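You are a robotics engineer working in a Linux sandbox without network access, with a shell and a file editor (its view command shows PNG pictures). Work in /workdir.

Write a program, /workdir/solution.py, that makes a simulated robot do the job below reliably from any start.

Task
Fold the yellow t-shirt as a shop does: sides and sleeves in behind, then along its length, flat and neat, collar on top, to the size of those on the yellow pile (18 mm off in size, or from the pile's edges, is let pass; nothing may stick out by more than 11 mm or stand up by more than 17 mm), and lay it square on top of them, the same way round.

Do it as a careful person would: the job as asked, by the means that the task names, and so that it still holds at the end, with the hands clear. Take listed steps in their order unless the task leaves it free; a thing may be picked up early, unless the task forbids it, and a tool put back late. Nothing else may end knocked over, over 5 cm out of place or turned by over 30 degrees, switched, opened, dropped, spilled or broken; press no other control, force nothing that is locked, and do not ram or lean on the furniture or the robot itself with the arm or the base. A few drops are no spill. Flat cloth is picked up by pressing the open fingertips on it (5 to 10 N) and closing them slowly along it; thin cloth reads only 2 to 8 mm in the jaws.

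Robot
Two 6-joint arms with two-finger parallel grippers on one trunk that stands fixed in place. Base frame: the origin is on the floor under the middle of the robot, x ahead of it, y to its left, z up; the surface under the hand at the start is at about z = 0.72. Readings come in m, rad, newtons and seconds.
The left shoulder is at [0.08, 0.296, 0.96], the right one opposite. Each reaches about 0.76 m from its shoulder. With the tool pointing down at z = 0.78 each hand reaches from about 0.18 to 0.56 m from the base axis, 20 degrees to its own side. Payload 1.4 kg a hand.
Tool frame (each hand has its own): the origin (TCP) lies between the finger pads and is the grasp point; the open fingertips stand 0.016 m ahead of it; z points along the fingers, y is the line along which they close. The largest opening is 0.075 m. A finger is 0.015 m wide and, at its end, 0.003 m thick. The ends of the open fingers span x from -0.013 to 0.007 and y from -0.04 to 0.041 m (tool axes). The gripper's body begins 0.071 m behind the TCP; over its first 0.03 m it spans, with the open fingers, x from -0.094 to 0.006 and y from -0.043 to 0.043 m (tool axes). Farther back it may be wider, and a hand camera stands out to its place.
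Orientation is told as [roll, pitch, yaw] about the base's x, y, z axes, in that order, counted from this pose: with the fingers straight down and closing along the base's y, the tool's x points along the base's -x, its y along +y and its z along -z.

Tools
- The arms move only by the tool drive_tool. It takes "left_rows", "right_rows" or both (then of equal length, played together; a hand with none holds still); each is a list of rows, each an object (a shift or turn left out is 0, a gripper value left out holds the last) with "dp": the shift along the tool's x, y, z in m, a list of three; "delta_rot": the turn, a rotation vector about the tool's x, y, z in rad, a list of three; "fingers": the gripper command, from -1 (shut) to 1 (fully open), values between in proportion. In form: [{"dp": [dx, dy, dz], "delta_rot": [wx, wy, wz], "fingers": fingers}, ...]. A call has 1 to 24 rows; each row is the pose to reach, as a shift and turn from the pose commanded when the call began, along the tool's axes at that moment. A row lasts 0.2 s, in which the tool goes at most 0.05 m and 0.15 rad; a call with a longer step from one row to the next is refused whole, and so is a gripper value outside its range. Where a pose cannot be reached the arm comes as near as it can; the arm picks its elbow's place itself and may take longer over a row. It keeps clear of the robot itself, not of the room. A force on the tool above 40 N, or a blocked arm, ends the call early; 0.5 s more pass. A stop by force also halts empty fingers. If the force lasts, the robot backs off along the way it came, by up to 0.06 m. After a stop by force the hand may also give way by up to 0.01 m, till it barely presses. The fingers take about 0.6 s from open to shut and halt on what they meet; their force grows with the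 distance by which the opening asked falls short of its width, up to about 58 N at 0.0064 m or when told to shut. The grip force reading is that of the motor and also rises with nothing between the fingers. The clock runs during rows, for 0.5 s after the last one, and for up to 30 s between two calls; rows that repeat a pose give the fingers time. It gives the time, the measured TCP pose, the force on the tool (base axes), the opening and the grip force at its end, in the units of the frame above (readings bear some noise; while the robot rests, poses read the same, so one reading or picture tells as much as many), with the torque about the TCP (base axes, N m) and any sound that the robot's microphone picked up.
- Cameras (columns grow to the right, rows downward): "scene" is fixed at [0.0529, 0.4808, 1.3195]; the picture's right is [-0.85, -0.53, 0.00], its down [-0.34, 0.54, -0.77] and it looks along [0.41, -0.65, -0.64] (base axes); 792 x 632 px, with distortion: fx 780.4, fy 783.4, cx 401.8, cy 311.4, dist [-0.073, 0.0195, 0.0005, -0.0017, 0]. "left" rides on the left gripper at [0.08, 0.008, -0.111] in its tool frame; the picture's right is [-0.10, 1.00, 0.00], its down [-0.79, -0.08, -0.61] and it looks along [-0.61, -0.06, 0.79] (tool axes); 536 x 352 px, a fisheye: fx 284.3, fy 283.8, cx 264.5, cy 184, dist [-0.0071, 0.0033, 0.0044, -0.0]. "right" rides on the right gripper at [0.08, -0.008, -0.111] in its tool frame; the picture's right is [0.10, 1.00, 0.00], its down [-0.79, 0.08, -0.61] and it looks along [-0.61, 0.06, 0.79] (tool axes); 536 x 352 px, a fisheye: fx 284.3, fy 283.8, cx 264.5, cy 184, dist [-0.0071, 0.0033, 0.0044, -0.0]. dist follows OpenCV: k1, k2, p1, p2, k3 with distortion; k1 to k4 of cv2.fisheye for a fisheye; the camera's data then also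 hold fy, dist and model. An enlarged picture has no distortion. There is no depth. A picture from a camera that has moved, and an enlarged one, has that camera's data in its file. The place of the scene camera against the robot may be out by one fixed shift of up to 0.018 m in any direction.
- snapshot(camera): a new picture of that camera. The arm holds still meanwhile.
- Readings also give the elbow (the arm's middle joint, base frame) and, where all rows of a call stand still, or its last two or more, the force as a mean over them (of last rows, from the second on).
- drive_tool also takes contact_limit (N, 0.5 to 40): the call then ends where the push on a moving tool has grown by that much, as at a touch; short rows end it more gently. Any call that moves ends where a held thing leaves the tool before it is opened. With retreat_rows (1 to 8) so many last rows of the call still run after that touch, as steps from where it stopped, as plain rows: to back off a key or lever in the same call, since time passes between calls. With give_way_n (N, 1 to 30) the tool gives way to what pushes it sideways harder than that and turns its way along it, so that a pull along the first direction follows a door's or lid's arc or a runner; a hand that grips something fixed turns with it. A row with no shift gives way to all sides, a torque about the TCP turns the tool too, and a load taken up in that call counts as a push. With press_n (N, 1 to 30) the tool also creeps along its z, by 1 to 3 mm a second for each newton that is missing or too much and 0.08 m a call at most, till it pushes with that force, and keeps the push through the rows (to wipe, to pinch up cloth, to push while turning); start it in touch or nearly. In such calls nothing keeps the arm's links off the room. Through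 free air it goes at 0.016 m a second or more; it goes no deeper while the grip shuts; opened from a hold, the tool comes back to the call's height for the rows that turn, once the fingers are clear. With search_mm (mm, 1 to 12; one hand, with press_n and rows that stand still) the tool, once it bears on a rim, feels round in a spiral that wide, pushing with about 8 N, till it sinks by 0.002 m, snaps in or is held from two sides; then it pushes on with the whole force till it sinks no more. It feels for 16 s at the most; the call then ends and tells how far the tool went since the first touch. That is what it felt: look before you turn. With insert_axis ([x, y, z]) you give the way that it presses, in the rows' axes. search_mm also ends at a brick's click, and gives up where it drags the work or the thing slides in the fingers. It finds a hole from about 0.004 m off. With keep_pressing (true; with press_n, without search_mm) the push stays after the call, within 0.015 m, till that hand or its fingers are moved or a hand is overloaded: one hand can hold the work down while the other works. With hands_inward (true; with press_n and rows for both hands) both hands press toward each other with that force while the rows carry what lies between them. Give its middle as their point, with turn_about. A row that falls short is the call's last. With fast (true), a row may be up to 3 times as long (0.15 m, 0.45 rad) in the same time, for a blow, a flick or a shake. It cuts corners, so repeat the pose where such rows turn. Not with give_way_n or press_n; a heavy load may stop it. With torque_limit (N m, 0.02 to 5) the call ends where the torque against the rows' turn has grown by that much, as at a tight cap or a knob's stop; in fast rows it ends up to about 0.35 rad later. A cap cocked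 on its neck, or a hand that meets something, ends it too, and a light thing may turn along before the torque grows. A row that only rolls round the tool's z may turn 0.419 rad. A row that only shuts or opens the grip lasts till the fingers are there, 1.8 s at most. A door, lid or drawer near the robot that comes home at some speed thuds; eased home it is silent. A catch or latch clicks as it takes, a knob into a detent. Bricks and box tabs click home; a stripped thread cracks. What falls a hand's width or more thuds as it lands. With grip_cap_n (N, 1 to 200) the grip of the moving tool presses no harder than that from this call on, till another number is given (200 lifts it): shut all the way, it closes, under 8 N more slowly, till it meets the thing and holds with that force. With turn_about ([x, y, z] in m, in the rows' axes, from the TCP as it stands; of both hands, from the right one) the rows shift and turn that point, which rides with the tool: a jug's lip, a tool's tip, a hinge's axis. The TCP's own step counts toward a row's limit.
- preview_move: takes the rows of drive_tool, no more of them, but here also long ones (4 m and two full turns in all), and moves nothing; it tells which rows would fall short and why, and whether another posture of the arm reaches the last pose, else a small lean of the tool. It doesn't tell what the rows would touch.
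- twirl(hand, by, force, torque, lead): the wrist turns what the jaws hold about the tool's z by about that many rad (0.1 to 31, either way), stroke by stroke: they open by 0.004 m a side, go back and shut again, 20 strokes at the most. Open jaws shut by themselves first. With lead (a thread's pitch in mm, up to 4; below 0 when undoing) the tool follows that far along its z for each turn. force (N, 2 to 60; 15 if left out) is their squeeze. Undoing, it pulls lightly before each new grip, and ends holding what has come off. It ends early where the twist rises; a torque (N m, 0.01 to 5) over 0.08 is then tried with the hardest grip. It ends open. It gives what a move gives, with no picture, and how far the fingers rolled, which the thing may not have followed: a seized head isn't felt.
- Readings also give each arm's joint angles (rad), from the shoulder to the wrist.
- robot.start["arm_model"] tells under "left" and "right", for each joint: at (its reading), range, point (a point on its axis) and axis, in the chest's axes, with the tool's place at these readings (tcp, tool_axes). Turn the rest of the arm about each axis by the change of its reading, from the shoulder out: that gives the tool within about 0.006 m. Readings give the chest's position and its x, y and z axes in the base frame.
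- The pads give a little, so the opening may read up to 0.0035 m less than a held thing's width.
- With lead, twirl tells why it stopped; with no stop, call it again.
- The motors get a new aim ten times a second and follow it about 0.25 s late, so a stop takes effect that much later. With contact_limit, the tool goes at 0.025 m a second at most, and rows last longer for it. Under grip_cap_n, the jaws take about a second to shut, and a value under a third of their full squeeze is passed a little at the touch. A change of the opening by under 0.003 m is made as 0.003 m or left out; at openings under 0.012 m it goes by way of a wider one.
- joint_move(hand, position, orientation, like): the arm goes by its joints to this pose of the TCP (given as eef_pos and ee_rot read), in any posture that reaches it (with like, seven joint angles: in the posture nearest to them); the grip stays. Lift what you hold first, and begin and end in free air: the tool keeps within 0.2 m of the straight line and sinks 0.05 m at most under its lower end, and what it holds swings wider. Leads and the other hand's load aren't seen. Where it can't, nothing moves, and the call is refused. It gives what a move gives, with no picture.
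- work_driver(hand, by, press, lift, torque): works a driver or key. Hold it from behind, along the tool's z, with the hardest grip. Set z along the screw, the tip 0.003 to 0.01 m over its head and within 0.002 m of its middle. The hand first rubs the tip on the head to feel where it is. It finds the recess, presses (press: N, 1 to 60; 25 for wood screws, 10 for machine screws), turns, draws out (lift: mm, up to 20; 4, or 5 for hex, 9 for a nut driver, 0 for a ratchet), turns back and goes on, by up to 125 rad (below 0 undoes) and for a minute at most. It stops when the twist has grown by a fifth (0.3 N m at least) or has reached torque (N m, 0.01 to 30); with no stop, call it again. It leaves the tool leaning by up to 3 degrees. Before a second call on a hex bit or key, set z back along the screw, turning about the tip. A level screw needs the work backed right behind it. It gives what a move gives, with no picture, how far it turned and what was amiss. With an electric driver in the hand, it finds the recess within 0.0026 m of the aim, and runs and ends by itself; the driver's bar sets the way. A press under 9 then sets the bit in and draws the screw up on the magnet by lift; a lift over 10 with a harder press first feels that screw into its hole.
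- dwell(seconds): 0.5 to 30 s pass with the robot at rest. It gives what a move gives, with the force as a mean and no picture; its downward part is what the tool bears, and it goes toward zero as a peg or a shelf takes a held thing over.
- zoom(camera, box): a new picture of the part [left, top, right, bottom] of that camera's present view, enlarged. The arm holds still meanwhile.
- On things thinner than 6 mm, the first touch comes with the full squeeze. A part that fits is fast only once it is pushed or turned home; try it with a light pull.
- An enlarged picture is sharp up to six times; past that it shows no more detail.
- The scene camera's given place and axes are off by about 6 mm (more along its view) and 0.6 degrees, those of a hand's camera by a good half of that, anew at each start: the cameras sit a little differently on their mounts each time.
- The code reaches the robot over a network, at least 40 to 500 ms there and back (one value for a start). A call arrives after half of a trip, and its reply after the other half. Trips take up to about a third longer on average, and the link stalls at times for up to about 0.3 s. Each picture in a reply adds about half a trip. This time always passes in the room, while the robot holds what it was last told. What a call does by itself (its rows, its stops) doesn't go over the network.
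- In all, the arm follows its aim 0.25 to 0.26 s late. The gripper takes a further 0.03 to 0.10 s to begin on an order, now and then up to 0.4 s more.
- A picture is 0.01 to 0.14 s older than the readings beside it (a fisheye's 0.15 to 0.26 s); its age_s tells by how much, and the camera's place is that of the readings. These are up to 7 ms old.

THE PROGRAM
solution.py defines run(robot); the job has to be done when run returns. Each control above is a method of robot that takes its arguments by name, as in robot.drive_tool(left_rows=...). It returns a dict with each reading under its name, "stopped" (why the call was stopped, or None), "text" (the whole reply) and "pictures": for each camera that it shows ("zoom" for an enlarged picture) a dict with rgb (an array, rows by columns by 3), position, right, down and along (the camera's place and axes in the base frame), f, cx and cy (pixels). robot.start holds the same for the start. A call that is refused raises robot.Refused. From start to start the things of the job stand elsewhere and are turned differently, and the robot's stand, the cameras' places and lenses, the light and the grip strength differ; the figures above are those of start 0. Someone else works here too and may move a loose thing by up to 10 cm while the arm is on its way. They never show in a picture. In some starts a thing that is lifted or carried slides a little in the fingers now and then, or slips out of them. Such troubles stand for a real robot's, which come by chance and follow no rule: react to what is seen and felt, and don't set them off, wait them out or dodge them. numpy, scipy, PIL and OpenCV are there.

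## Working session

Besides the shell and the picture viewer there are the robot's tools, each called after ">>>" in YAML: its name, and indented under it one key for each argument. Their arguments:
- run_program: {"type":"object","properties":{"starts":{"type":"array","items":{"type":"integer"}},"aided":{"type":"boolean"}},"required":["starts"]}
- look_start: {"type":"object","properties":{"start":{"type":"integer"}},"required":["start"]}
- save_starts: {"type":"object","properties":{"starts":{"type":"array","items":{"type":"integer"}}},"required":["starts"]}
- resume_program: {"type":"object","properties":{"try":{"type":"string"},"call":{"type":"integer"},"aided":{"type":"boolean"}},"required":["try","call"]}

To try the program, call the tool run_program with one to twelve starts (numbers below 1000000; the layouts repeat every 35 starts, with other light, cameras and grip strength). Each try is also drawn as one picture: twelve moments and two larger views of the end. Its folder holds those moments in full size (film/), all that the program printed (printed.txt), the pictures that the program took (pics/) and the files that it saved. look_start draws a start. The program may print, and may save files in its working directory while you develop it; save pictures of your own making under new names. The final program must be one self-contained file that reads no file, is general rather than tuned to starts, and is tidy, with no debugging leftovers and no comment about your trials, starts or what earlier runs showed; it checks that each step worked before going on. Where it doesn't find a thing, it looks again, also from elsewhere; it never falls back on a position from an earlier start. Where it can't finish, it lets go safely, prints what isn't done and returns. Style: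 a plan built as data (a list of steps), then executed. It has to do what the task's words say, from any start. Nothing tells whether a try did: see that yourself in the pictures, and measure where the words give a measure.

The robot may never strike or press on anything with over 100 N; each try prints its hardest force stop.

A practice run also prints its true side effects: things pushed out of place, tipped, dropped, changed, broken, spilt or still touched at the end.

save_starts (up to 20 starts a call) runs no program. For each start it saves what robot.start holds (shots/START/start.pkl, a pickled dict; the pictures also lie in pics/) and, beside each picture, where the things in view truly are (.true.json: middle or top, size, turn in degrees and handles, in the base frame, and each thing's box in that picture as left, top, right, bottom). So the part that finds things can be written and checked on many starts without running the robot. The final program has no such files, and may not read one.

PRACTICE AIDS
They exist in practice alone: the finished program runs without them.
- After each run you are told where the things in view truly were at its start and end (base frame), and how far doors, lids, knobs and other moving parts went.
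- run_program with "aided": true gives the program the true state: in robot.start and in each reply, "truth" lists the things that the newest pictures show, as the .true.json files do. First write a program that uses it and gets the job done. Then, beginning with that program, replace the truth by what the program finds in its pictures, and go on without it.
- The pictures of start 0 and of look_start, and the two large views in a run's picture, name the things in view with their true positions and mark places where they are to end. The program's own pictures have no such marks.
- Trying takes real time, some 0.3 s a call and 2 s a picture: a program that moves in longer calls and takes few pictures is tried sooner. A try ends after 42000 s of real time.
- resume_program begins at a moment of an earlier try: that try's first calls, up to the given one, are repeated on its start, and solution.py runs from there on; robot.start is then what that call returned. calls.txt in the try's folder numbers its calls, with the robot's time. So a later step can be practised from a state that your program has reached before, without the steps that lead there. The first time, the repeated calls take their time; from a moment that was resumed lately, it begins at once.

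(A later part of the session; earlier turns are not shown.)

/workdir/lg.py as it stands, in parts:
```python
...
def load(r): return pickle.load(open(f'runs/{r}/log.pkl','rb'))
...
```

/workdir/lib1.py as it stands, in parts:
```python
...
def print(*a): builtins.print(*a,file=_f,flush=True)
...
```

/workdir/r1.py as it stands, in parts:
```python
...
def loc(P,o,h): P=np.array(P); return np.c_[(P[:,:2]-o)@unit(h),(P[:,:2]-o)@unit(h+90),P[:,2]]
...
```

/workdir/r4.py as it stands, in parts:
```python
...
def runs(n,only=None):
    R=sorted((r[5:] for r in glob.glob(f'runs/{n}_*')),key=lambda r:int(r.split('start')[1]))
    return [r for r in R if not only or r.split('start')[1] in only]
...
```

```bash
cd /workdir; cat src/b_vision.py src/c_shapes.py
```

```text
# ---------------------------------------------------------------- seeing

BADGE_RADIUS = 0.030
SLACK = 0.007                         # how far cloth usually lies from its ideal outline


class Picture:
    """A hand camera's picture with the table's colour as white, and the arm's posture at the time."""

    def __init__(self, data, arm):
        image = cv2.GaussianBlur(data["rgb"].astype(np.float32), (0, 0), 0.8) + 3
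        few = image[::4, ::4].reshape(-1, 3)
        palest = few.min(1)
        self.image = image / np.median(few[palest >= np.percentile(palest, 90)], 0)
        self.focal, self.middle = np.array([data["f"], data["fy"]]), np.array([data["cx"], data["cy"]])
        self.lens = np.r_[np.array(data["dist"])[3::-1], 1]
        self.axes, self.place = squared_up([data["right"], data["down"], data["along"]]), np.array(data["position"])
        self.arm, self.effect = arm, arm.error_effect(arm.joints, self.place)
        self.error = arm.usual_error

    def camera(self):
        slip = self.effect @ self.error
        return self.place + slip[:3], turned(slip[3:]) @ self.axes

    def pixels(self, points):
        place, axes = self.camera()
        seen = (points - place) @ axes
        aside = np.hypot(seen[..., 0], seen[..., 1]) + 1e-9
        angle = np.arctan2(aside, seen[..., 2])
        return self.middle + self.focal * seen[..., :2] * (angle * np.polyval(self.lens, angle ** 2) / aside)[..., None]

    def rays(self, pixels):
        """Directions in the camera's axes."""
        flat = (pixels - self.middle) / self.focal
        angle = radius = np.linalg.norm(flat, axis=1) + 1e-9
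        for _ in range(3):
            angle = radius / np.polyval(self.lens, angle ** 2)
        return np.c_[flat * (np.sin(angle) / radius)[:, None], np.cos(angle)]

    def colours(self, pixels):
        """At a grid of pixels: yellowness, whether it is yellow cloth, whether it is white."""
        colour = cv2.remap(self.image, pixels.astype(np.float32), None, cv2.INTER_LINEAR)
        red, green, blue = np.moveaxis(colour, -1, 0)
        tint = green - blue
        cloth = (tint > 0.42 * green) & (green > 0.2) & (red < 1.45 * green)
        return tint, cloth, (np.abs(tint) < 0.22 * green) & (green > 0.36)

    def edges(self, points, normals, reach):
        """Where cloth gives way to white along each normal: found or not, the pixel, and metres per pixel."""
        count, steps = 41, np.linspace(-reach, reach, 41)
        pixels = self.pixels(points[:, None] + normals[:, None] * steps[:, None])
        tint, cloth, white = self.colours(pixels)
        pitch = np.linalg.norm(pixels[:, -1] - pixels[:, 0], axis=1) / (count - 1) + 1e-3
        wide = np.clip(np.round(3 / pitch), 1, 9).astype(int)
        narrow, line = np.maximum(wide // 3, 1), np.arange(len(points))

        def at(values, offset):
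            return values[line[:, None], np.clip(np.arange(count) + offset[:, None], 0, count - 1)]

        fall = (at(tint, -narrow) - at(tint, narrow)) * (1 - 0.3 * np.abs(steps) / reach)
        fall *= at(cloth, -wide) & (at(tint, wide) < 0.3 * at(tint, -wide)) & at(white, 2 * wide)
        best = fall.argmax(1)
        found = (fall[line, best] > 0.02) & (best > 0) & (best < count - 1)
        return found, pixels[line, best], (steps[1] - steps[0]) / pitch


class Shape:
    """A thing's outline and its white badge, as edge points in its own axes.

    u runs toward the collar and v to the left of that. corners: rows of u, v, z, clockwise. top: the height
    of the upper face. rough: how far the edges' height may be out. Cloth warps as its anchors shift.
    """

    def __init__(self, name, corners, top, rough, badge, anchors=(), tall=False):
        self.name, self.top, self.rough, self.badge, self.tall = name, top, rough, badge, tall
        self.corners = np.array(corners, float)
        self.anchors = np.array(anchors, float).reshape(-1, 2)
        self.blend = RBFInterpolator(self.anchors, np.eye(len(anchors))) if anchors else lambda points: np.zeros((len(points), 0))
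        edge = []
        for a, b in zip(self.corners, np.roll(self.corners, -1, 0)):
            length = np.linalg.norm(b[:2] - a[:2])
            if length > 0.015:
                normal = np.array([a[1] - b[1], b[0] - a[0], 0]) / length
                edge += [(a + (b - a) * k / length, normal, False) for k in np.linspace(0.006, length - 0.006, int(length / 0.012))]
        edge += [(np.r_[badge + BADGE_RADIUS * unit(angle), top], np.r_[-unit(angle), 0], True) for angle in range(0, 360, 18)]
        self.points, self.normals, self.on_badge = (np.array(column) for column in zip(*edge))
        self.shares = self.blend(self.points[:, :2])
        self.give = (self.shares[:, :, None] * self.normals[:, None, :2]).reshape(len(edge), self.anchors.size)

    def stencil(self, heading, cell):
        """A top view for matching: positive on cloth, negative on the badge and just outside."""
        half = int((np.linalg.norm(self.corners[:, :2], axis=1).max() + 0.03) / cell)
        axes = np.array([unit(heading), unit(heading + 90)]) / cell
        inside = np.zeros((2 * half + 1, 2 * half + 1), np.float32)
        cv2.fillPoly(inside, [np.int32(np.round(self.corners[:, :2] @ axes + half))], 1)
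        stencil = 2 * inside - cv2.dilate(inside, np.ones((9, 9)))
        cv2.circle(stencil, tuple(int(k) for k in np.round(self.badge @ axes + half)), int(BADGE_RADIUS / cell), -2, -1)
        return stencil


class Thing:
    """Where a shape lies: its origin, its heading in degrees, and the shifts of its anchors."""

    def __init__(self, shape, place, heading, warp=None):
        self.shape, self.place, self.heading = shape, np.array(place, float), float(heading)
        self.warp = 0 * shape.anchors if warp is None else warp
        self.edge_count, self.agreement = 0, 0.0

    def at(self, u, v):
        u, v = (u, v) + self.shape.blend([[u, v]])[0] @ self.warp
        return self.place + u * unit(self.heading) + v * unit(self.heading + 90)

    def outline(self):
        axes = turned([0, 0, np.radians(self.heading)]).T
        points = self.shape.points + self.shape.shares @ self.warp @ np.eye(2, 3)
        return points @ axes + np.r_[self.place, 0], self.shape.normals @ axes


def search(pictures, shape, area, headings):
    """The best match of a shape, its origin within an area (x from, x to, y from, y to), in a top view."""
    cell = 0.006
    stencils = [shape.stencil(heading, cell) for heading in headings]
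    margin = len(stencils[0]) // 2 * cell
    x, y = np.meshgrid(np.arange(area[0] - margin, area[1] + margin + cell, cell), np.arange(area[2] - margin, area[3] + margin + cell, cell))
    votes = np.zeros(x.shape, np.float32)
    for picture in pictures:
        _, cloth, white = picture.colours(picture.pixels(np.dstack([x, y, np.full(x.shape, shape.top)])))
        votes += cloth.astype(np.float32) - white
    matches = [cv2.minMaxLoc(cv2.matchTemplate(np.clip(votes, -1, 1), stencil, cv2.TM_CCORR)) for stencil in stencils]
    best = int(np.argmax([match[1] for match in matches]))
    return Thing(shape, np.array([area[0], area[2]]) + cell * np.array(matches[best][3]), headings[best])


def fit(pictures, guess, doubt=0.05, arm_doubt=PLAY, reaches=(0.045, 0.03, 0.018, 0.01, 0.008)):
    """Move a thing's outline onto the edges in the pictures, and refine the arms' errors with it.

    The unknowns are the thing's place, heading and warp, an error for each arm and some play for each picture.
    """
    shape, size = guess.shape, 3 + guess.warp.size
    spread = np.r_[doubt, doubt, doubt * 4, np.full(guess.warp.size, SLACK), np.tile(arm_doubt, 2), np.tile(PLAY, len(pictures))]
    slots = [(size + 9 * HANDS.index(p.arm.hand) + np.arange(9), size + 18 + 9 * i + np.arange(9)) for i, p in enumerate(pictures)]
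    unknown = np.zeros(len(spread))

    def apply():
        for picture, (shared, own) in zip(pictures, slots):
            picture.error = picture.arm.usual_error + unknown[shared] + unknown[own]
        return Thing(shape, guess.place + unknown[:2], guess.heading + np.degrees(unknown[2]), guess.warp + unknown[3:size].reshape(-1, 2))

    def slant(picture, points, normals):
        """How far each edge seems to move inward when it rises by one unit."""
        back = picture.camera()[0] - points
        return (back * normals).sum(1) / back[:, 2]

    def in_sight(picture, points, normals):
        """Grazing views tell nothing, and a tall thing's near sides show its lower layers, not its outline."""
        slants = slant(picture, points, normals)
        steep = np.linalg.norm(picture.camera()[0] - points, axis=1) < 3 * (picture.camera()[0][2] - points[:, 2])
        return steep & (np.abs(slants) * shape.rough < 0.006) & (shape.on_badge | ~((slants > 0.02) & shape.tall))

    thing = apply()
    for reach in reaches:
        points, normals = thing.outline()
        marks = []
        for picture in pictures:
            found, pixels, grain = picture.edges(points, normals, reach)
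            found &= in_sight(picture, points, normals)
            noise = np.sqrt(grain ** 2 + (shape.rough * slant(picture, points, normals)) ** 2 + 0.002 ** 2)
            marks.append((found, picture.rays(pixels[found]), noise[found]))
        for _ in range(2):
            normal_matrix, pull, thing_count = np.diag(spread ** -2.0), unknown * spread ** -2.0, 0
            for picture, (shared, own), (found, rays, noise) in zip(pictures, slots, marks):
                place, axes = picture.camera()
                point, normal, way = points[found], normals[found], rays @ axes.T
                way *= ((point[:, 2] - place[2]) / way[:, 2])[:, None]
                miss = ((place + way - point) * normal).sum(1)
                slide = np.c_[normal[:, :2], -(normal * way).sum(1) / way[:, 2]]
                slope = np.zeros((len(miss), len(unknown)))
                slope[:, :2], slope[:, 3:size] = -normal[:, :2], -shape.give[found]
                slope[:, 2] = -np.cross(place + way - np.r_[thing.place, 0], normal)[:, 2]
                slope[:, shared] = slope[:, own] = np.c_[slide, np.cross(way, slide)] @ picture.effect
                weight = 1 / noise ** 2 / (1 + (miss / np.maximum(1.5 * noise, reach / 4)) ** 2)
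                normal_matrix += (slope.T * weight) @ slope
                pull += (slope.T * weight) @ miss
                thing_count += int((np.abs(miss) < 2 * noise).sum())
            unknown -= np.linalg.solve(normal_matrix, pull)
            thing = apply()
            points, normals = thing.outline()
    wrong = 0
    for picture in pictures:
        _, cloth, white = picture.colours(picture.pixels(points[:, None] + normals[:, None] * np.array([[-0.012], [0.012]])))
        wrong += int(((white[:, 0] | cloth[:, 1]) & in_sight(picture, points, normals) & ~shape.on_badge).sum())
    thing.edge_count, thing.agreement = thing_count, thing_count / max(thing_count + wrong, 1)
    return thing



# ---------------------------------------------------------------- the shirts

HEM, SHOULDER, NECK, BADGE = -0.2435, 0.231, 0.2435, 0.1165     # places along the flat shirt, from its middle
WIDTH, LENGTH, PILE_TOP = 0.215, 0.244, TABLE + 0.058            # of the folded shirts on the pile
PILE_MIDDLE = (0.005, -0.005)                                    # where the top shirt lies in the pile's outline
COLLAR = [(NECK, 0.071), (0.257, 0.059), (0.2465, 0.038), (0.242, 0.015)]
OPEN_SIDE = [(HEM, 0.184), (0.0515, 0.185), (0.0385, 0.222), (0.1395, 0.286), (0.2155, 0.150)]
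STRIP_SIDE = [(HEM, 0.096), (0, 0.101), (SHOULDER, 0.106)]       # the strip is the shirt with its sides folded in
PACKET_SIDE = [(-0.122, 0.098), (0.105, 0.11)]                   # the packet is the strip folded along its length
PILE_OUTLINE = [(-0.106, 0.090), (-0.052, 0.098), (0.024, 0.103), (0.090, 0.103), (0.123, 0.072), (0.120, -0.050), (0.113, -0.090),
                (0.090, -0.112), (0.0, -0.112), (-0.050, -0.108), (-0.110, -0.099), (-0.114, -0.040), (-0.110, 0.045)]


def both_sides(left, *height):
    return [(u, v, *height) for u, v in left] + [(u, -v, *height) for u, v in reversed(left)]


FLAT = Shape("flat shirt", both_sides(OPEN_SIDE + COLLAR, TABLE + 0.0035), TABLE + 0.006, 0.002, (BADGE, 0))
SHIRT = Shape("open shirt", FLAT.corners, FLAT.top, 0.002, FLAT.badge,
              both_sides([(HEM, 0.184), (0.05, 0.185), (0.14, 0.286)]) + [(NECK, 0)])
STRIP = Shape("shirt with its sides in", both_sides(STRIP_SIDE + COLLAR, TABLE + 0.010), TABLE + 0.013, 0.004, FLAT.badge,
              both_sides(STRIP_SIDE) + [FLAT.badge])
PILE = Shape("pile", [(u, v, TABLE + 0.048) for u, v in PILE_OUTLINE], TABLE + 0.053, 0.003, (-0.014, 0.003), tall=True)
ON_PILE = Shape("folded shirt on the pile", both_sides(PACKET_SIDE + [(0.122, 0.075)], PILE_TOP + 0.012), PILE_TOP + 0.025, 0.004, (-0.01, 0),
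                both_sides(PACKET_SIDE) + [(-0.01, 0)], tall=True)
```

```bash
cd /workdir; cat build.py src/z_dev.py src/x_extra.py mk16.py mk18.py r13.py r4.py r27.py; python r13.py 034
```

```text
from cam import truth
PARTS=['a_geom','b_vision','c_shapes','d_move','e_job']
def source(): return ''.join(open(f'/workdir/src/{p}.py').read().rstrip('\n')+'\n' for p in PARTS)
def build(V=None,extra='',out='solution.py'):
    s=source()
    if V is not None:
        K={}
        for k,v in V.items():
            if k is None: K[None]=v; continue
            c=[x for x in truth(k%35) if 'neck' in x][0]['centre']; K[round(c[0],3),round(c[1],3)]=v
        assert len(K)==len(V)
        s+=open('/workdir/src/z_dev.py').read()+'VAR='+repr(K)+'\n'+extra
    open('/workdir/'+out,'w').write(s)
if __name__=='__main__': build()


# ================================================================ development only
import builtins, inspect, pickle, time, traceback
_LOG, _TXT, _T0 = [], open('log.txt', 'w'), time.time()
def note(*a): builtins.print(*a, file=_TXT, flush=True)
def _where():
    f, names = inspect.currentframe(), []
    while f:
        if f.f_code.co_name in ('carry_out', 'run', '_run'): break
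        names.append(f.f_code.co_name); f = f.f_back
    return '/'.join(n for n in reversed(names) if n not in ('_where', 'drive_tool', 'snapshot', 'drive', '<listcomp>', '<dictcomp>', '_rec', '_fit', 'dwell', 'check'))
_JOB = []
class Spy:
    def __init__(s, robot): s.r, s.start, s.Refused, s.last = robot, robot.start, robot.Refused, robot.start; _LOG.append({**robot.start, 'tag': 'start'})
    def _rec(s, r, kind, **k): _LOG.append({**s.last, **r, 'tag': kind + _where(), **k}); return r
    def drive_tool(s, **a):
        r = s.last = s._rec(s.r.drive_tool(**a), '', args=a); n = len(a.get('left_rows') or a.get('right_rows'))
        note(len(_LOG) - 1, _LOG[-1]['tag'], n, f"t={r['clock']:.1f} real={time.time()-_T0:.0f}", r['stopped'] or '')
        for h in HANDS:
            if h + '_rows' in a and _JOB:
                arm = _JOB[0].hands.arms[h]; arm.read(r); _LOG[-1][h + '_tip'] = arm.tip(); _LOG[-1][h + '_aim'] = arm.pose
                note('     ', h[0], np.round(arm.tip(), 4), 'off', np.round((arm.tip() - arm.pose[:3]) * 1e3, 1), 'F', r[h + '_force'], r[h + '_opening'])
        for l in r['text'].split('\n'):
            if 'reach' in l or 'sound' in l or 'left the' in l or 'leant' in l: note('    >>', l)
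        return r
    def dwell(s, **a): r = s.last = s._rec(s.r.dwell(**a), 'dwell '); return r
    def snapshot(s, camera): return s._rec(s.r.snapshot(camera=camera), 'snap ')
_fit0 = fit
def fit(pictures, guess, *a, **k):
    t0 = time.process_time(); t = _fit0(pictures, guess, *a, **k); name = next(n for n, v in globals().items() if v is t.shape)
    _LOG[-1].setdefault('fits', []).append(dict(shape=name, place=t.place, heading=t.heading, warp=t.warp, n=t.edge_count, agree=t.agreement, errors=[(p.arm.hand, p.error) for p in pictures]))
    note('  FIT', len(_LOG) - 1, name, np.round(t.place, 4), round(t.heading, 1), np.round(t.warp.ravel() * 1e3).astype(int), t.edge_count, round(t.agreement, 2), f'cpu {time.process_time()-t0:.2f}')
    return t
def mark(job, name, cams=('scene',)):
    T = []
    for c in cams: T += job.hands.robot.snapshot(camera=c).get('truth') or []; _LOG[-1]['mark'] = name
    sh = next((t for t in T if 'neck' in t), None); pl = sorted({str(t): t for t in T if t['name'].startswith('folded')}.values(), key=lambda t: t['centre'][2])
    if T: note('TRUTH', name, repr((sh, [(t['centre'], t['yaw'] + 90) for t in pl])))
_A0 = Arm.aims
def _aims(s, poses):
    out = _A0(s, poses); e = [np.degrees(np.linalg.norm(rotvec(R @ tool_axes(*p[3:]).T))) for p, (_, R) in zip(poses, out)]
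    if max(e) > 9: k = int(np.argmax(e)); note('  ORI', s.hand, _where(), round(e[k]), np.round(poses[k], 2))
    return out
Arm.aims = _aims
_J0 = Job.__init__
def _init(s, robot): _J0(s, robot); _JOB.append(s)
Job.__init__ = _init
_T1 = Trouble.__init__
def _ti(s, *a): _T1(s, *a); note('TROUBLE', *a)
Trouble.__init__ = _ti
def _marked(step):
    def check(job):
        try: step.check(job)
        finally: mark(job, step.action.__name__)
    return step._replace(check=check)
_run = run
def run(robot):
    global PLAN
    key = next((tuple(np.round(t['centre'][:2], 3)) for t in robot.start.get('truth') or [] if 'neck' in t), None)
    v = VAR.get(key, VAR.get(None, {})); note('VAR', v); globals().update(v)
    if 'EXTRA' in globals(): EXTRA()
    PLAN = [_marked(s) for s in PLAN]
    try: _run(Spy(robot))
    except Exception: builtins.print(traceback.format_exc()[-600:]); note(traceback.format_exc())
    finally: pickle.dump(_LOG, open('log.pkl', 'wb'))
def EXTRA():
    d0 = Spy.drive_tool
    def drive_tool(s, **a):
        r = d0(s, **a); tag = _LOG[-1]['tag']
        if any(k in tag for k in SCENE_AFTER): s.snapshot('scene'); _LOG[-1]['after'] = tag
        if any(k in tag for k in HAND_AFTER):
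            for h in HANDS: s.snapshot(h); _LOG[-1]['after'] = tag
        return r
    Spy.drive_tool = drive_tool
    i = next(i for i, s in enumerate(PLAN) if s.action is fold_onto_pile); c0 = PLAN[i].check
    def side_view(job):
        try: c0(job)
        finally:
            job.hands.robot.snapshot('right'); _LOG[-1]['after'] = 'top'
            job.hands.move({'left': [*job.pile.at(0, .215), .80, job.pile.heading - 90, 45, 0]}, WIDE)
            job.hands.robot.snapshot('left'); _LOG[-1]['after'] = 'side'
            job.hands.move({'left': PARKED})
    PLAN[i] = PLAN[i]._replace(check=side_view)
SCENE_AFTER = ('fold_onto_pile/carry', 'fold_onto_pile/pinch/pinch')
HAND_AFTER = ()
from build import *
build({None:{}},open('src/x_extra.py').read())
from build import *
import sys
LAY6=[(0.127, 0.285, 45), (0.122, 0.23, 42), (-0.005, 0.123, 33),(-0.073, 0.055, 26), (-0.101, 0.024, 24), (-0.113, 0.016, 24)]
V={s:dict(FOLD_OPENING=.06,LAY=LAY6) for s in (461,610,801,422,537,686)}
V.update({s:dict(FOLD_STAGES=4) for s in (574,760,837,500,648,724)})
if sys.argv[1:]==['dry']:
    import d3; d3.check(V)
else: build(V,open('src/x_extra.py').read()); print(sorted(V))
"""pushes against truth"""
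from r4 import *
for r in runs(sys.argv[1],sys.argv[2:]):
    L=load(r); print(r[9:],'home',end=' '); pl=None; seen=False
    for i,d in enumerate(L):
        p=sorted([t for t in d.get('truth') or [] if t['name'].startswith('folded')],key=lambda t:t['centre'][2])
        if len(p)==3 and 'pictures' in d and d['pictures']:
            pl=p
            if not seen: print(p[0]['centre'][:2],p[0]['yaw']+90); seen=True
        if 'fits' in d and ('return' in d['tag'] or 'shirt_is_on' in d['tag']) :
            F=d['fits'][-1]; o,h=np.array(pl[0]['centre'][:2]),pl[0]['yaw']+90
            print('    fit',F['shape'],(loc([[*F['place'],0]],o,h)[0][:2]*1e3).round(),round(F['heading']-h,1),'true',o*1e3,h,'stack',[(loc([t['centre']],o,h)[0][:2]*1e3).round().tolist() for t in pl[1:]])
        if 'push_pile' in d['tag'] and 'right_tip' in d and d['right_tip'][2]<.76:
            o,h=np.array(pl[0]['centre'][:2]),pl[0]['yaw']+90
            nxt=sorted([t for t in L[i+1].get('truth') or [] if t['name'].startswith('folded')],key=lambda t:t['centre'][2]) if L[i+1]['tag'].startswith('snap') else []
            if len(nxt)==3: o,h=np.array(nxt[0]['centre'][:2]),nxt[0]['yaw']+90
            print('    ',i,d['tag'][-12:],'tip in pile',(loc([d['right_tip']],o,h)[0]*1e3-[0,0,720]).round(),'aim yaw',round(d['right_aim'][3]-90-h),'F',d['right_force'],'h',h)
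"""python r4.py RUN tag,tag,... [starts] : merged top views at the first fit with that tag"""
from r2 import *
def merged(P,place,hd,z,ur,vr,res):
    V=[topview(p,place,hd,z,ur,vr,res) for p in P]; M=[(v.min(2)>.08)*(v.max(2)>.3)*1.+1e-3 for v in V]
    return u8(sum(v*m[...,None] for v,m in zip(V,M))/sum(M)[...,None])
def runs(n,only=None):
    R=sorted((r[5:] for r in glob.glob(f'runs/{n}_*')),key=lambda r:int(r.split('start')[1]))
    return [r for r in R if not only or r.split('start')[1] in only]
if __name__=='__main__':
  ims=[]; tags=sys.argv[2].split(',')
  for tag in tags:
   for r in runs(sys.argv[1],sys.argv[3:]):
    L=load(r); I=fits(L,tag); im=np.zeros((280,270,3),np.uint8)
    if I:
        P,F=fitpics(L,I[0]); im=merged(P,F['place'],F['heading'],.727,.28,.27,.002)[:280,:270]; lab(im,f"{r[9:]} {F['agree']:.2f}")
    ims.append(im)
  grid(ims,6)
from r4 import *
for r in sys.argv[1:]:
    L=load(r); A=arms(L); a=A['right']
    for i,d in enumerate(L):
        for F in d.get('fits',[]):
            e=dict(F['errors']).get('right')
            if e is not None: a.error=e; print('   fit',i,F['shape'],np.degrees(e[:6]).round(1),(e[6:]*1e3).round())
        if 'return_pile' in d['tag'] and 'args' in d and 'right_rows' in d['args']:
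            a.read(d); print(i,d['tag'][12:40],np.degrees(a.joints).round(),(a.slip(a.joints)[:3]*1e3).round(),np.round(d['right_aim'],3),((np.array(d['right_tip'])-d['right_aim'][:3])*1e3).round())
422 home [0.421, -0.411] -7.0
    fit ON_PILE [1. 2.] 5.6 true [ 394. -213.] 1.0 stack [[8.0, -3.0], [-5.0, -3.0]]
     93 /move/follow tip in pile [-10. 149.  14.] aim yaw 10 F [-0.1, 0.1, 1.0] h 1.0
     94 _pile/follow tip in pile [ 8. 85. 10.] aim yaw 7 F [-0.2, 1.8, -0.3] h 1.0
    fit ON_PILE [ 1. -4.] 5.4 true [ 400. -239.] 3.0 stack [[6.0, -2.0], [-7.0, -5.0]]
     99 /move/follow tip in pile [-10. 144.  15.] aim yaw 10 F [-1.1, -0.4, 1.0] h 3.0
     100 _pile/follow tip in pile [ 35. -62.  10.] aim yaw -7 F [0.8, 1.6, -0.9] h 3.0
    fit ON_PILE [1. 2.] 5.5 true [ 410. -412.] -9.0 stack [[5.0, -2.0], [-5.0, 5.0]]
461 home [0.475, -0.371] 4.0
    fit ON_PILE [ 6. -2.] 3.0 true [ 437. -213.] 5.0 stack [[7.0, -4.0], [-7.0, -6.0]]
     93 /move/follow tip in pile [ -5. 146.  15.] aim yaw 8 F [-1.4, -0.7, 0.7] h 5.0
     94 _pile/follow tip in pile [ 25. -57.  10.] aim yaw -1 F [0.7, 2.1, 0.4] h 5.0
    fit ON_PILE [ 8. -6.] 2.4 true [ 461. -373.] 1.0 stack [[8.0, -3.0], [-5.0, -4.0]]
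500 home [0.419, -0.479] -3.0
    fit ON_PILE [  5. -17.] 2.3 true [ 381. -211.] -3.0 stack [[7.0, -3.0], [-3.0, -1.0]]
     93 /move/follow tip in pile [-19. 129.  13.] aim yaw 7 F [-1.5, -0.3, 0.6] h -3.0
     94 _pile/follow tip in pile [ -3. -46.  12.] aim yaw 14 F [-0.2, 1.6, 0.8] h -3.0
    fit ON_PILE [  1. -26.] 2.3 true [ 401. -350.] 5.0 stack [[6.0, -4.0], [-8.0, -6.0]]
     99 /move/follow tip in pile [ -8. 123.  14.] aim yaw 7 F [0.2, 0.3, 1.1] h 5.0
     100 _pile/follow tip in pile [ 11. -21.  13.] aim yaw 2 F [0.2, 3.2, 1.6] h 5.0
    fit ON_PILE [  1. -20.] 2.4 true [ 422. -466.] 1.0 stack [[7.0, -2.0], [-6.0, -3.0]]
537 home [0.447, -0.463] 8.0
    fit ON_PILE [  1. -14.] -0.4 true [ 388. -208.] -1.0 stack [[9.0, -3.0], [-3.0, -2.0]]
     93 /move/follow tip in pile [-24. 132.  14.] aim yaw 4 F [-0.7, -0.6, 1.8] h -1.0
     94 _pile/follow tip in pile [-22. -15.  11.] aim yaw 15 F [0.1, 3.2, 0.5] h -1.0
    fit ON_PILE [ -4. -25.] -0.1 true [ 406. -309.] 9.0 stack [[5.0, -5.0], [-7.0, -8.0]]
     99 /move/follow tip in pile [-15. 123.  13.] aim yaw 4 F [-0.3, 0.0, 1.5] h 9.0
     100 _pile/follow tip in pile [ -1. -67.  14.] aim yaw 4 F [-1.7, 3.2, 6.0] h 9.0
    fit ON_PILE [ -5. -21.] 0.0 true [ 441. -459.] 8.0 stack [[5.0, -5.0], [-7.0, -8.0]]
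574 home [0.339, -0.339] -3.0
    fit ON_PILE [-4. -7.] 3.5 true [ 369. -212.] -13.0 stack [[6.0, -6.0], [-4.0, 4.0]]
     93 /move/follow tip in pile [-10. 142.  14.] aim yaw 8 F [-0.9, -1.1, 1.3] h -13.0
     94 _pile/follow tip in pile [17. 31.  9.] aim yaw 0 F [-2.9, -0.6, 1.7] h -13.0
    fit ON_PILE [ -5. -12.] 3.4 true [ 358. -285.] -17.0 stack [[7.0, -7.0], [-4.0, 1.0]]
     99 /move/follow tip in pile [-56. 130.  13.] aim yaw 8 F [0.7, -0.4, 2.0] h -17.0
     100 _pile/follow tip in pile [-55.  41.  12.] aim yaw 17 F [1.5, 2.8, -2.0] h -17.0
    fit ON_PILE [-6. -9.] 4.2 true [ 353. -334.] -5.0 stack [[6.0, -2.0], [-3.0, 1.0]]
610 home [0.336, -0.497] -4.0
    fit ON_PILE [-1.  4.] -0.6 true [ 379. -217.] -9.0 stack [[7.0, -3.0], [-4.0, 3.0]]
     93 /move/follow tip in pile [  3. 151.  12.] aim yaw 4 F [1.2, 1.7, 1.1] h -9.0
     94 _pile/follow tip in pile [ 27. -25.  11.] aim yaw -10 F [-1.5, 0.1, 0.5] h -9.0
    fit ON_PILE [ 0. -6.] -1.2 true [ 357. -340.] -21.0 stack [[7.0, -7.0], [-3.0, -2.0]]
     99 /move/follow tip in pile [-24. 141.  14.] aim yaw 3 F [-0.9, -0.4, 0.3] h -21.0
     100 _pile/follow tip in pile [-16. -57.  14.] aim yaw 18 F [3.4, 4.4, 6.4] h -21.0
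    fit ON_PILE [-13.   0.] -0.3 true [ 337. -493.] -6.0 stack [[5.0, -0.0], [-4.0, 4.0]]
648 home [0.329, -0.406] -6.0
    fit ON_PILE [-12.   4.] -3.5 true [ 389. -215.] -10.0 stack [[6.0, -3.0], [-4.0, 6.0]]
     105 /move/follow tip in pile [ 11. 146.  14.] aim yaw 1 F [1.4, 1.0, 0.8] h -10.0
     106 _pile/follow tip in pile [36. 11. 12.] aim yaw -17 F [2.7, 4.0, 0.9] h -10.0
    fit ON_PILE [ -5. -12.] -1.8 true [ 362. -282.] -28.0 stack [[7.0, -7.0], [-1.0, -5.0]]
     111 /move/follow tip in pile [-18. 136.  14.] aim yaw 3 F [-0.5, -0.2, 1.5] h -28.0
     112 _pile/follow tip in pile [-19.  23.  12.] aim yaw 6 F [3.3, 2.9, 5.0] h -28.0
    fit ON_PILE [-11. -13.] -2.8 true [ 336. -348.] -24.0 stack [[7.0, -7.0], [-2.0, -3.0]]
     117 /move/follow tip in pile [-54. 133.  14.] aim yaw 2 F [-0.8, 0.3, 1.2] h -24.0
     118 _pile/follow tip in pile [-67.  21.  14.] aim yaw 17 F [1.9, 5.6, 8.6] h -24.0
    fit ON_PILE [-16.  -6.] -3.6 true [ 328. -411.] -9.0 stack [[6.0, -3.0], [-4.0, 4.0]]
686 home [0.439, -0.373] 2.0
    fit ON_PILE [10. -8.] 2.0 true [ 402. -200.] 2.0 stack [[7.0, -3.0], [-6.0, -5.0]]
     93 /move/follow tip in pile [ -6. 138.  13.] aim yaw 6 F [-0.2, -0.2, 1.4] h 2.0
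     94 _pile/follow tip in pile [ 19. -78.  12.] aim yaw 6 F [2.0, 2.7, 1.4] h 2.0
    fit ON_PILE [  5. -14.] 1.3 true [ 430. -375.] 4.0 stack [[6.0, -2.0], [-7.0, -6.0]]
724 home [0.361, -0.351] -15.0
    fit ON_PILE [-26.   2.] 4.2 true [ 392. -223.] -11.0 stack [[6.0, -4.0], [-4.0, 5.0]]
     93 /move/follow tip in pile [-25. 151.  15.] aim yaw 9 F [-3.5, -3.7, 0.9] h -11.0
     94 _pile/follow tip in pile [ 7. 36. 13.] aim yaw -3 F [-0.2, 2.4, 2.7] h -11.0
    fit ON_PILE [-24.  -8.] 4.2 true [ 387. -293.] -19.0 stack [[8.0, -7.0], [-3.0, 1.0]]
     99 /move/follow tip in pile [-43. 139.  14.] aim yaw 9 F [-1.5, -0.1, 1.3] h -19.0
     100 _pile/follow tip in pile [-33.  40.  13.] aim yaw 9 F [-0.4, 4.0, 3.1] h -19.0
    fit ON_PILE [-23.  -4.] 4.8 true [ 383. -356.] -16.0 stack [[7.0, -6.0], [-4.0, 4.0]]
760 home [0.371, -0.394] 6.0
    fit ON_PILE [-24.  -1.] 5.2 true [ 389. -211.] -8.0 stack [[6.0, -3.0], [-5.0, 3.0]]
     93 /move/follow tip in pile [-26. 147.  16.] aim yaw 10 F [-0.4, -0.1, 1.2] h -8.0
     94 _pile/follow tip in pile [13.  1. 12.] aim yaw -6 F [-2.0, 1.4, 3.4] h -8.0
    fit ON_PILE [-28.  -7.] 4.7 true [ 390. -311.] -17.0 stack [[6.0, -6.0], [-5.0, 2.0]]
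     99 /move/follow tip in pile [-52. 137.  14.] aim yaw 9 F [-0.4, -0.3, 1.0] h -17.0
     100 _pile/follow tip in pile [-36.  45.  13.] aim yaw 9 F [0.3, 1.9, 1.6] h -17.0
    fit ON_PILE [-31.  -2.] 3.9 true [ 396. -366.] -10.0 stack [[5.0, -2.0], [-4.0, 6.0]]
     105 /move/follow tip in pile [-76. 141.  12.] aim yaw 8 F [0.5, 0.7, 0.6] h -10.0
     106 _pile/follow tip in pile [-69.  52.  15.] aim yaw 15 F [1.7, 2.7, 1.2] h -10.0
    fit ON_PILE [-36. -13.] 3.9 true [ 414. -391.] 2.0 stack [[6.0, -2.0], [-7.0, -4.0]]
801 home [0.373, -0.313] -6.0
    fit ON_PILE [-5. -1.] 1.7 true [ 375. -208.] -2.0 stack [[8.0, -3.0], [-3.0, -2.0]]
     93 /move/follow tip in pile [-14. 146.  13.] aim yaw 6 F [-1.3, -2.5, 1.3] h -2.0
     94 _pile/follow tip in pile [ 8.  6. 11.] aim yaw 1 F [2.1, 2.9, -1.8] h -2.0
    fit ON_PILE [-10.  -4.] 1.9 true [ 382. -313.] -4.0 stack [[6.0, -3.0], [-3.0, -0.0]]
837 home [0.325, -0.371] -8.0
    fit ON_PILE [-2. -9.] 5.4 true [ 377. -209.] -16.0 stack [[6.0, -8.0], [-5.0, 2.0]]
     93 /move/follow tip in pile [ 10. 143.  14.] aim yaw 10 F [-1.3, -0.5, 1.6] h -16.0
     94 _pile/follow tip in pile [53. 20. 12.] aim yaw -9 F [2.6, 4.7, 3.0] h -16.0
    fit ON_PILE [  0. -19.] 4.5 true [ 364. -280.] -31.0 stack [[6.0, -4.0], [-1.0, -5.0]]
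     99 /move/follow tip in pile [-23. 127.  14.] aim yaw 9 F [-0.7, -0.3, 1.0] h -31.0
     100 _pile/follow tip in pile [-9. 44. 13.] aim yaw 9 F [1.9, 3.7, 1.9] h -31.0
    fit ON_PILE [  1. -21.] 4.6 true [ 351. -331.] -28.0 stack [[6.0, -6.0], [-1.0, -6.0]]
     105 /move/follow tip in pile [-62. 120.  12.] aim yaw 9 F [0.4, 0.1, 0.4] h -28.0
     106 _pile/follow tip in pile [-63.  41.  14.] aim yaw 20 F [2.2, 4.1, 5.9] h -28.0
    fit ON_PILE [ -4. -14.] 5.0 true [ 350. -381.] -14.0 stack [[7.0, -6.0], [-5.0, 4.0]]
```

```bash
cd /workdir; cat r2.py r1.py | head -80; cat > r30.py <<'EOF'
"""all pile fits against truth"""
from r4 import *
for r in runs(sys.argv[1],sys.argv[2:]):
    L=load(r); print(r[9:]); pl=None
    for i,d in enumerate(L):
        p=sorted([t for t in d.get('truth') or [] if t['name'].startswith('folded')],key=lambda t:t['centre'][2])
        if len(p)==3 and d.get('pictures'): pl=p
        for F in d.get('fits',[]):
            if F['shape'] in('PILE','ON_PILE'):
                o,h=np.array(pl[0]['centre'][:2]),pl[0]['yaw']+90
                e=dict(F['errors']).get('right')
                print('   ',i,d['tag'][5:30].ljust(26),F['shape'].ljust(8),(loc([[*F['place'],0]],o,h)[0][:2]*1e3).round(),round(F['heading']-h,1),'n',F['n'],round(F['agree'],2),np.degrees(e[:6]).round(1),(e[6:]*1e3).round(), (F['warp'].ravel()*1e3).round())
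EOF
python r30.py 034 760 724 500 837 422
```

```text
from r1 import *
def fitpics(L,i):
    """pictures belonging to the last fit logged at entry i, with their errors"""
    A=arms(L); F=L[i]['fits'][-1]; P=[]; j=i
    idx=[k for k in range(i,0,-1) if L[k]['tag'].startswith('snap') and next(iter(L[k]['pictures'])) in HANDS][:len(F['errors'])][::-1]
    for k,(h,e) in zip(idx,F['errors']): p=pic(A,L[k]); p.error=e; p.truth=L[k].get('truth'); P.append(p)
    return P,F
def fits(L,key): return [i for i,d in enumerate(L) if 'fits' in d and key in d['tag']]
def u8(v): return np.ascontiguousarray(np.clip(v*215,0,255).astype(np.uint8))
if __name__=='__main__':
  ims=[]
  for r in sorted(glob.glob(f'runs/{sys.argv[1]}_*')):
    r=r[5:]; L=load(r); I=fits(L,'shirt_is_on_pile')
    if not I: continue
    P,F=fitpics(L,I[0]); k,t,pl=next(x for x in truths(r) if x[0]=='fold_onto_pile'); c,h=np.array(pl[-1][0][:2]),pl[-1][1]
    im=u8(topview(P[0],c,h,.79,.17,.17,.001)); cv2.rectangle(im,(170-107,170-122),(170+107,170+122),(0,0,255),1)
    for k,col in (('corners',(255,0,0)),('own_corners',(0,150,0))):
        for x in t[k]: d=np.array(x[:2])-c; cv2.circle(im,(int(170-d@unit(h+90)*1e3),int(170-d@unit(h)*1e3)),3,col,-1)
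    ims.append(lab(im,f"{r[9:]} {t['lies_open']} {t['top_z']}"))
  grid(ims,4)
from off import *
import sys
def truths(r):
    out=[]
    for l in open(f'runs/{r}/log.txt'):
        if l.startswith('TRUTH'): _,k,x=l.split(' ',2); out.append((k,*eval(x)))
    return out
def loc(P,o,h): P=np.array(P); return np.c_[(P[:,:2]-o)@unit(h),(P[:,:2]-o)@unit(h+90),P[:,2]]
def f(X,z=None): return ' '.join('(%4d %4d'%(x[0]*1e3,x[1]*1e3)+(')' if z is None else ' %3d)'%((x[2]-z)*1e3)) for x in X)
def order(X): return X[np.argsort(np.arctan2(X[:,1],X[:,0]))]
if __name__=='__main__':
  for r in sorted(glob.glob(f'runs/{sys.argv[1]}_*')):
    r=r[5:]; print(r,open(f'runs/{r}/log.txt').readline().strip()[4:])
    for k,t,pl in truths(r):
        if t and k in('fold_sides','turn_strip'):
            nk=np.array(t['neck'][:2]); c=np.array(t['corners'])[:,:2]; hem=c[np.argsort(np.linalg.norm(c-nk,axis=1))[2:]].mean(0); h=bearing(nk-hem); o=nk-unit(h)*.2435
            print('   ',k[:6],f(order(loc(t['corners'],o,h))),'own',f(loc(t['own_corners'],o,h)),t['top_z'],t['lies_open'])
        if t and pl and k in('fold_onto_pile','pat'):
            o,h=np.array(pl[-1][0][:2]),pl[-1][1]
            print('   ',k[:6],f(order(loc(t['corners'],o,h))),'own',f(loc(t['own_corners']+[t['neck']],o,h),.782),t['top_z'],t['lies_open'])
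422
    8 pile_is_seen/find_pile/fi  PILE     [-11.   3.] 2.4 n 61 1.0 [-0.6 -0.3 -0.3  1.2 -0.4  1.6] [ 1. -1.  9.] []
    50 fetch_pile/find_pile/find  PILE     [-11.   2.] 2.4 n 58 1.0 [-0.6 -0.3 -0.3  1.1 -0.1  1.7] [ 1. -1.  9.] []
    52 fetch_pile/look_again/loo  PILE     [-5.  5.] 2.5 n 45 0.94 [-0.6 -0.3 -0.3  0.4 -0.5  1.6] [ 1. -1.  5.] []
    59 pile_is_near/find_pile/fi  PILE     [-10.   1.] 2.2 n 61 1.0 [-0.6 -0.3 -0.3  1.1 -0.2  1.6] [ 1. -1.  9.] []
    63 fold_onto_pile/look_again  PILE     [-4.  6.] 1.9 n 98 0.93 [-0.5 -0.2 -0.3 -0.3  0.1  1.5] [2. 3. 4.] []
    85 side_view/shirt_is_on_pil  ON_PILE  [1. 2.] 5.6 n 56 0.98 [-0.6 -0.2 -0.2 -0.5 -0.5  1.6] [ 1. -1.  0.] [-4.  6. -3.  3. -0. -3. -2. -1.  9. -5.]
    97 return_pile/find_pile/fin  ON_PILE  [ 1. -4.] 5.4 n 58 0.98 [-0.6 -0.2 -0.2 -0.5 -0.4  1.6] [ 1. -1.  0.] [-4.  5. -3.  2. -1. -3. -1. -1.  9. -4.]
    103 return_pile/find_pile/fin  ON_PILE  [1. 2.] 5.5 n 62 0.98 [-0.6 -0.2 -0.2 -0.4 -0.6  1.6] [ 1. -1.  0.] [-4.  6. -3.  1. -0. -2. -1. -2.  9. -3.]
500
    8 pile_is_seen/find_pile/fi  PILE     [-4.  0.] 2.2 n 62 1.0 [-0.2 -0.5 -0.4 -1.2  0.6 -0.7] [-1. -2.  4.] []
    50 fetch_pile/find_pile/find  PILE     [-2. -2.] 2.3 n 61 1.0 [-0.2 -0.5 -0.4 -1.5  0.7 -0.7] [-1. -2.  5.] []
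    52 fetch_pile/look_again/loo  PILE     [ 6. -1.] 2.4 n 49 0.98 [-0.2 -0.5 -0.4 -2.4  0.2 -0.7] [-2. -2.  0.] []
    59 pile_is_near/find_pile/fi  PILE     [ 2. -3.] 2.9 n 63 1.0 [-0.2 -0.5 -0.4 -1.5  0.7 -0.7] [-1. -2.  4.] []
    63 fold_onto_pile/look_again  PILE     [1. 3.] 2.5 n 99 0.93 [-0.1 -0.5 -0.3 -2.3  1.5 -1.1] [-3.  1.  1.] []
    85 side_view/shirt_is_on_pil  ON_PILE  [  5. -17.] 2.3 n 64 1.0 [-0.2 -0.5 -0.4 -2.1  1.7 -0.7] [-1. -2.  1.] [-4. -1. -1.  5. -5. -2. -3.  2. 13. -5.]
    97 return_pile/find_pile/fin  ON_PILE  [  1. -26.] 2.3 n 64 1.0 [-0.2 -0.5 -0.4 -2.8  1.5 -0.7] [-1. -2.  1.] [-3. -0. -2.  5. -4. -2. -2.  2. 12. -4.]
    103 return_pile/find_pile/fin  ON_PILE  [  1. -20.] 2.4 n 63 1.0 [-0.2 -0.5 -0.4 -2.7  1.2 -0.7] [-1. -2.  1.] [-3.  0. -2.  5. -3. -3. -3.  2. 11. -5.]
724
    8 pile_is_seen/find_pile/fi  PILE     [-25.  -2.] 1.9 n 60 1.0 [-0.2  0.1  0.2  3.1 -0.9 -2. ] [ 1. -1.  4.] []
    50 fetch_pile/find_pile/find  PILE     [-26.  -1.] 1.7 n 60 1.0 [-0.3  0.1  0.2  3.3 -0.9 -1.9] [ 1. -1.  4.] []
    52 fetch_pile/look_again/loo  PILE     [-23.  -1.] 1.7 n 46 1.0 [-0.2  0.2  0.2  2.6 -1.1 -2. ] [ 1. -1.  1.] []
    59 pile_is_near/find_pile/fi  PILE     [-29.   7.] 2.4 n 64 1.0 [-0.3  0.1  0.2  3.3 -1.  -1.9] [ 1. -1.  4.] []
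    63 fold_onto_pile/look_again  PILE     [-18.  11.] 1.8 n 95 0.93 [-0.1  0.2  0.3  2.7 -0.8 -2.1] [ 1.  4. -1.] []
    85 side_view/shirt_is_on_pil  ON_PILE  [-26.   2.] 4.2 n 57 0.95 [-0.3  0.2  0.4  2.1 -0.9 -2. ] [ 1. -1. -6.] [-4.  3. -1.  8. -6. -5. -2. -3. 13. -3.]
    97 return_pile/find_pile/fin  ON_PILE  [-24.  -8.] 4.2 n 50 0.96 [-0.3  0.2  0.4  2.3 -0.9 -2. ] [ 1. -1. -7.] [-5.  3. -1.  8. -5. -6. -3. -3. 14. -2.]
    103 return_pile/find_pile/fin  ON_PILE  [-23.  -4.] 4.8 n 50 0.93 [-0.3  0.2  0.4  2.2 -1.  -1.9] [ 1. -1. -7.] [-4.  3. -2.  7. -4. -6. -3. -2. 13. -2.]
760
    8 pile_is_seen/find_pile/fi  PILE     [-32. -13.] 0.3 n 61 1.0 [-1.2  0.1  0.2  3.4 -0.3  1.3] [ 1. -3.  2.] []
    50 fetch_pile/find_pile/find  PILE     [-31. -13.] 0.1 n 60 1.0 [-1.2  0.1  0.2  3.4 -0.3  1.3] [ 1. -3.  2.] []
    52 fetch_pile/look_again/loo  PILE     [-26. -10.] 0.1 n 48 1.0 [-1.2  0.2  0.2  2.6 -0.9  1.3] [ 1. -3. -1.] []
    59 pile_is_near/find_pile/fi  PILE     [-23.  -2.] 0.5 n 66 1.0 [-1.2  0.1  0.2  3.3 -0.5  1.3] [ 1. -3.  1.] []
    63 fold_onto_pile/look_again  PILE     [-8.  4.] -0.1 n 96 0.93 [-1.1  0.2  0.2  1.6 -0.2  1.3] [ 2.  3. -3.] []
    85 side_view/shirt_is_on_pil  ON_PILE  [-24.  -1.] 5.2 n 58 0.97 [-1.2  0.2  0.4  2.2 -0.9  1.3] [ 1. -3. -7.] [ -2.   2.  -7.  14.  -3. -14.  -2.   2.  14.  -4.]
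    97 return_pile/find_pile/fin  ON_PILE  [-28.  -7.] 4.7 n 54 0.96 [-1.2  0.2  0.4  2.7 -1.2  1.3] [ 1. -3. -7.] [ -3.   2.  -7.  13.  -1. -14.  -3.   3.  14.  -3.]
    103 return_pile/find_pile/fin  ON_PILE  [-31.  -2.] 3.9 n 51 0.96 [-1.2  0.2  0.4  3.  -1.1  1.4] [ 1. -3. -7.] [ -3.   3.  -7.  12.  -1. -13.  -3.   2.  14.  -3.]
    109 return_pile/find_pile/fin  ON_PILE  [-36. -13.] 3.9 n 54 0.96 [-1.2  0.2  0.4  3.  -0.8  1.4] [ 1. -3. -7.] [ -3.   2.  -7.  12.  -2. -13.  -3.   1.  14.  -2.]
837
    8 pile_is_seen/find_pile/fi  PILE     [-13.  -4.] 1.6 n 66 1.0 [-0.7 -0.3 -0.2  1.3  1.   1.7] [-0. -2.  7.] []
    50 fetch_pile/find_pile/find  PILE     [-14.  -3.] 1.5 n 61 1.0 [-0.7 -0.3 -0.2  1.3  1.   1.7] [-0. -2.  7.] []
    52 fetch_pile/look_again/loo  PILE     [-11.  -2.] 1.6 n 51 1.0 [-0.7 -0.3 -0.2  0.8  0.9  1.7] [-0. -2.  3.] []
    59 pile_is_near/find_pile/fi  PILE     [-12.  -1.] 2.4 n 60 1.0 [-0.7 -0.3 -0.2  1.5  0.9  1.7] [-0. -2.  6.] []
    63 fold_onto_pile/look_again  PILE     [-3.  8.] 2.0 n 106 0.93 [-0.6 -0.3 -0.1  0.6  1.3  1.6] [0. 3. 0.] []
    85 side_view/shirt_is_on_pil  ON_PILE  [-2. -9.] 5.4 n 64 0.98 [-0.7 -0.2 -0.1 -0.1  1.9  1.7] [-0. -2. -2.] [-3.  8. -4.  6. -5. -3. -1. -5. 14. -6.]
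    97 return_pile/find_pile/fin  ON_PILE  [  0. -19.] 4.5 n 63 0.98 [-0.7 -0.2 -0.1  0.1  2.   1.7] [-0. -2. -2.] [-4.  7. -3.  7. -6. -3. -1. -5. 15. -6.]
    103 return_pile/find_pile/fin  ON_PILE  [  1. -21.] 4.6 n 63 0.98 [-0.7 -0.3 -0.1 -0.2  1.7  1.7] [-0. -2. -2.] [-4.  7. -3.  6. -6. -3. -2. -5. 14. -6.]
    109 return_pile/find_pile/fin  ON_PILE  [ -4. -14.] 5.0 n 64 0.98 [-0.7 -0.3 -0.1 -0.5  1.4  1.7] [-0. -2. -2.] [-4.  7. -3.  6. -5. -3. -1. -5. 14. -5.]
```

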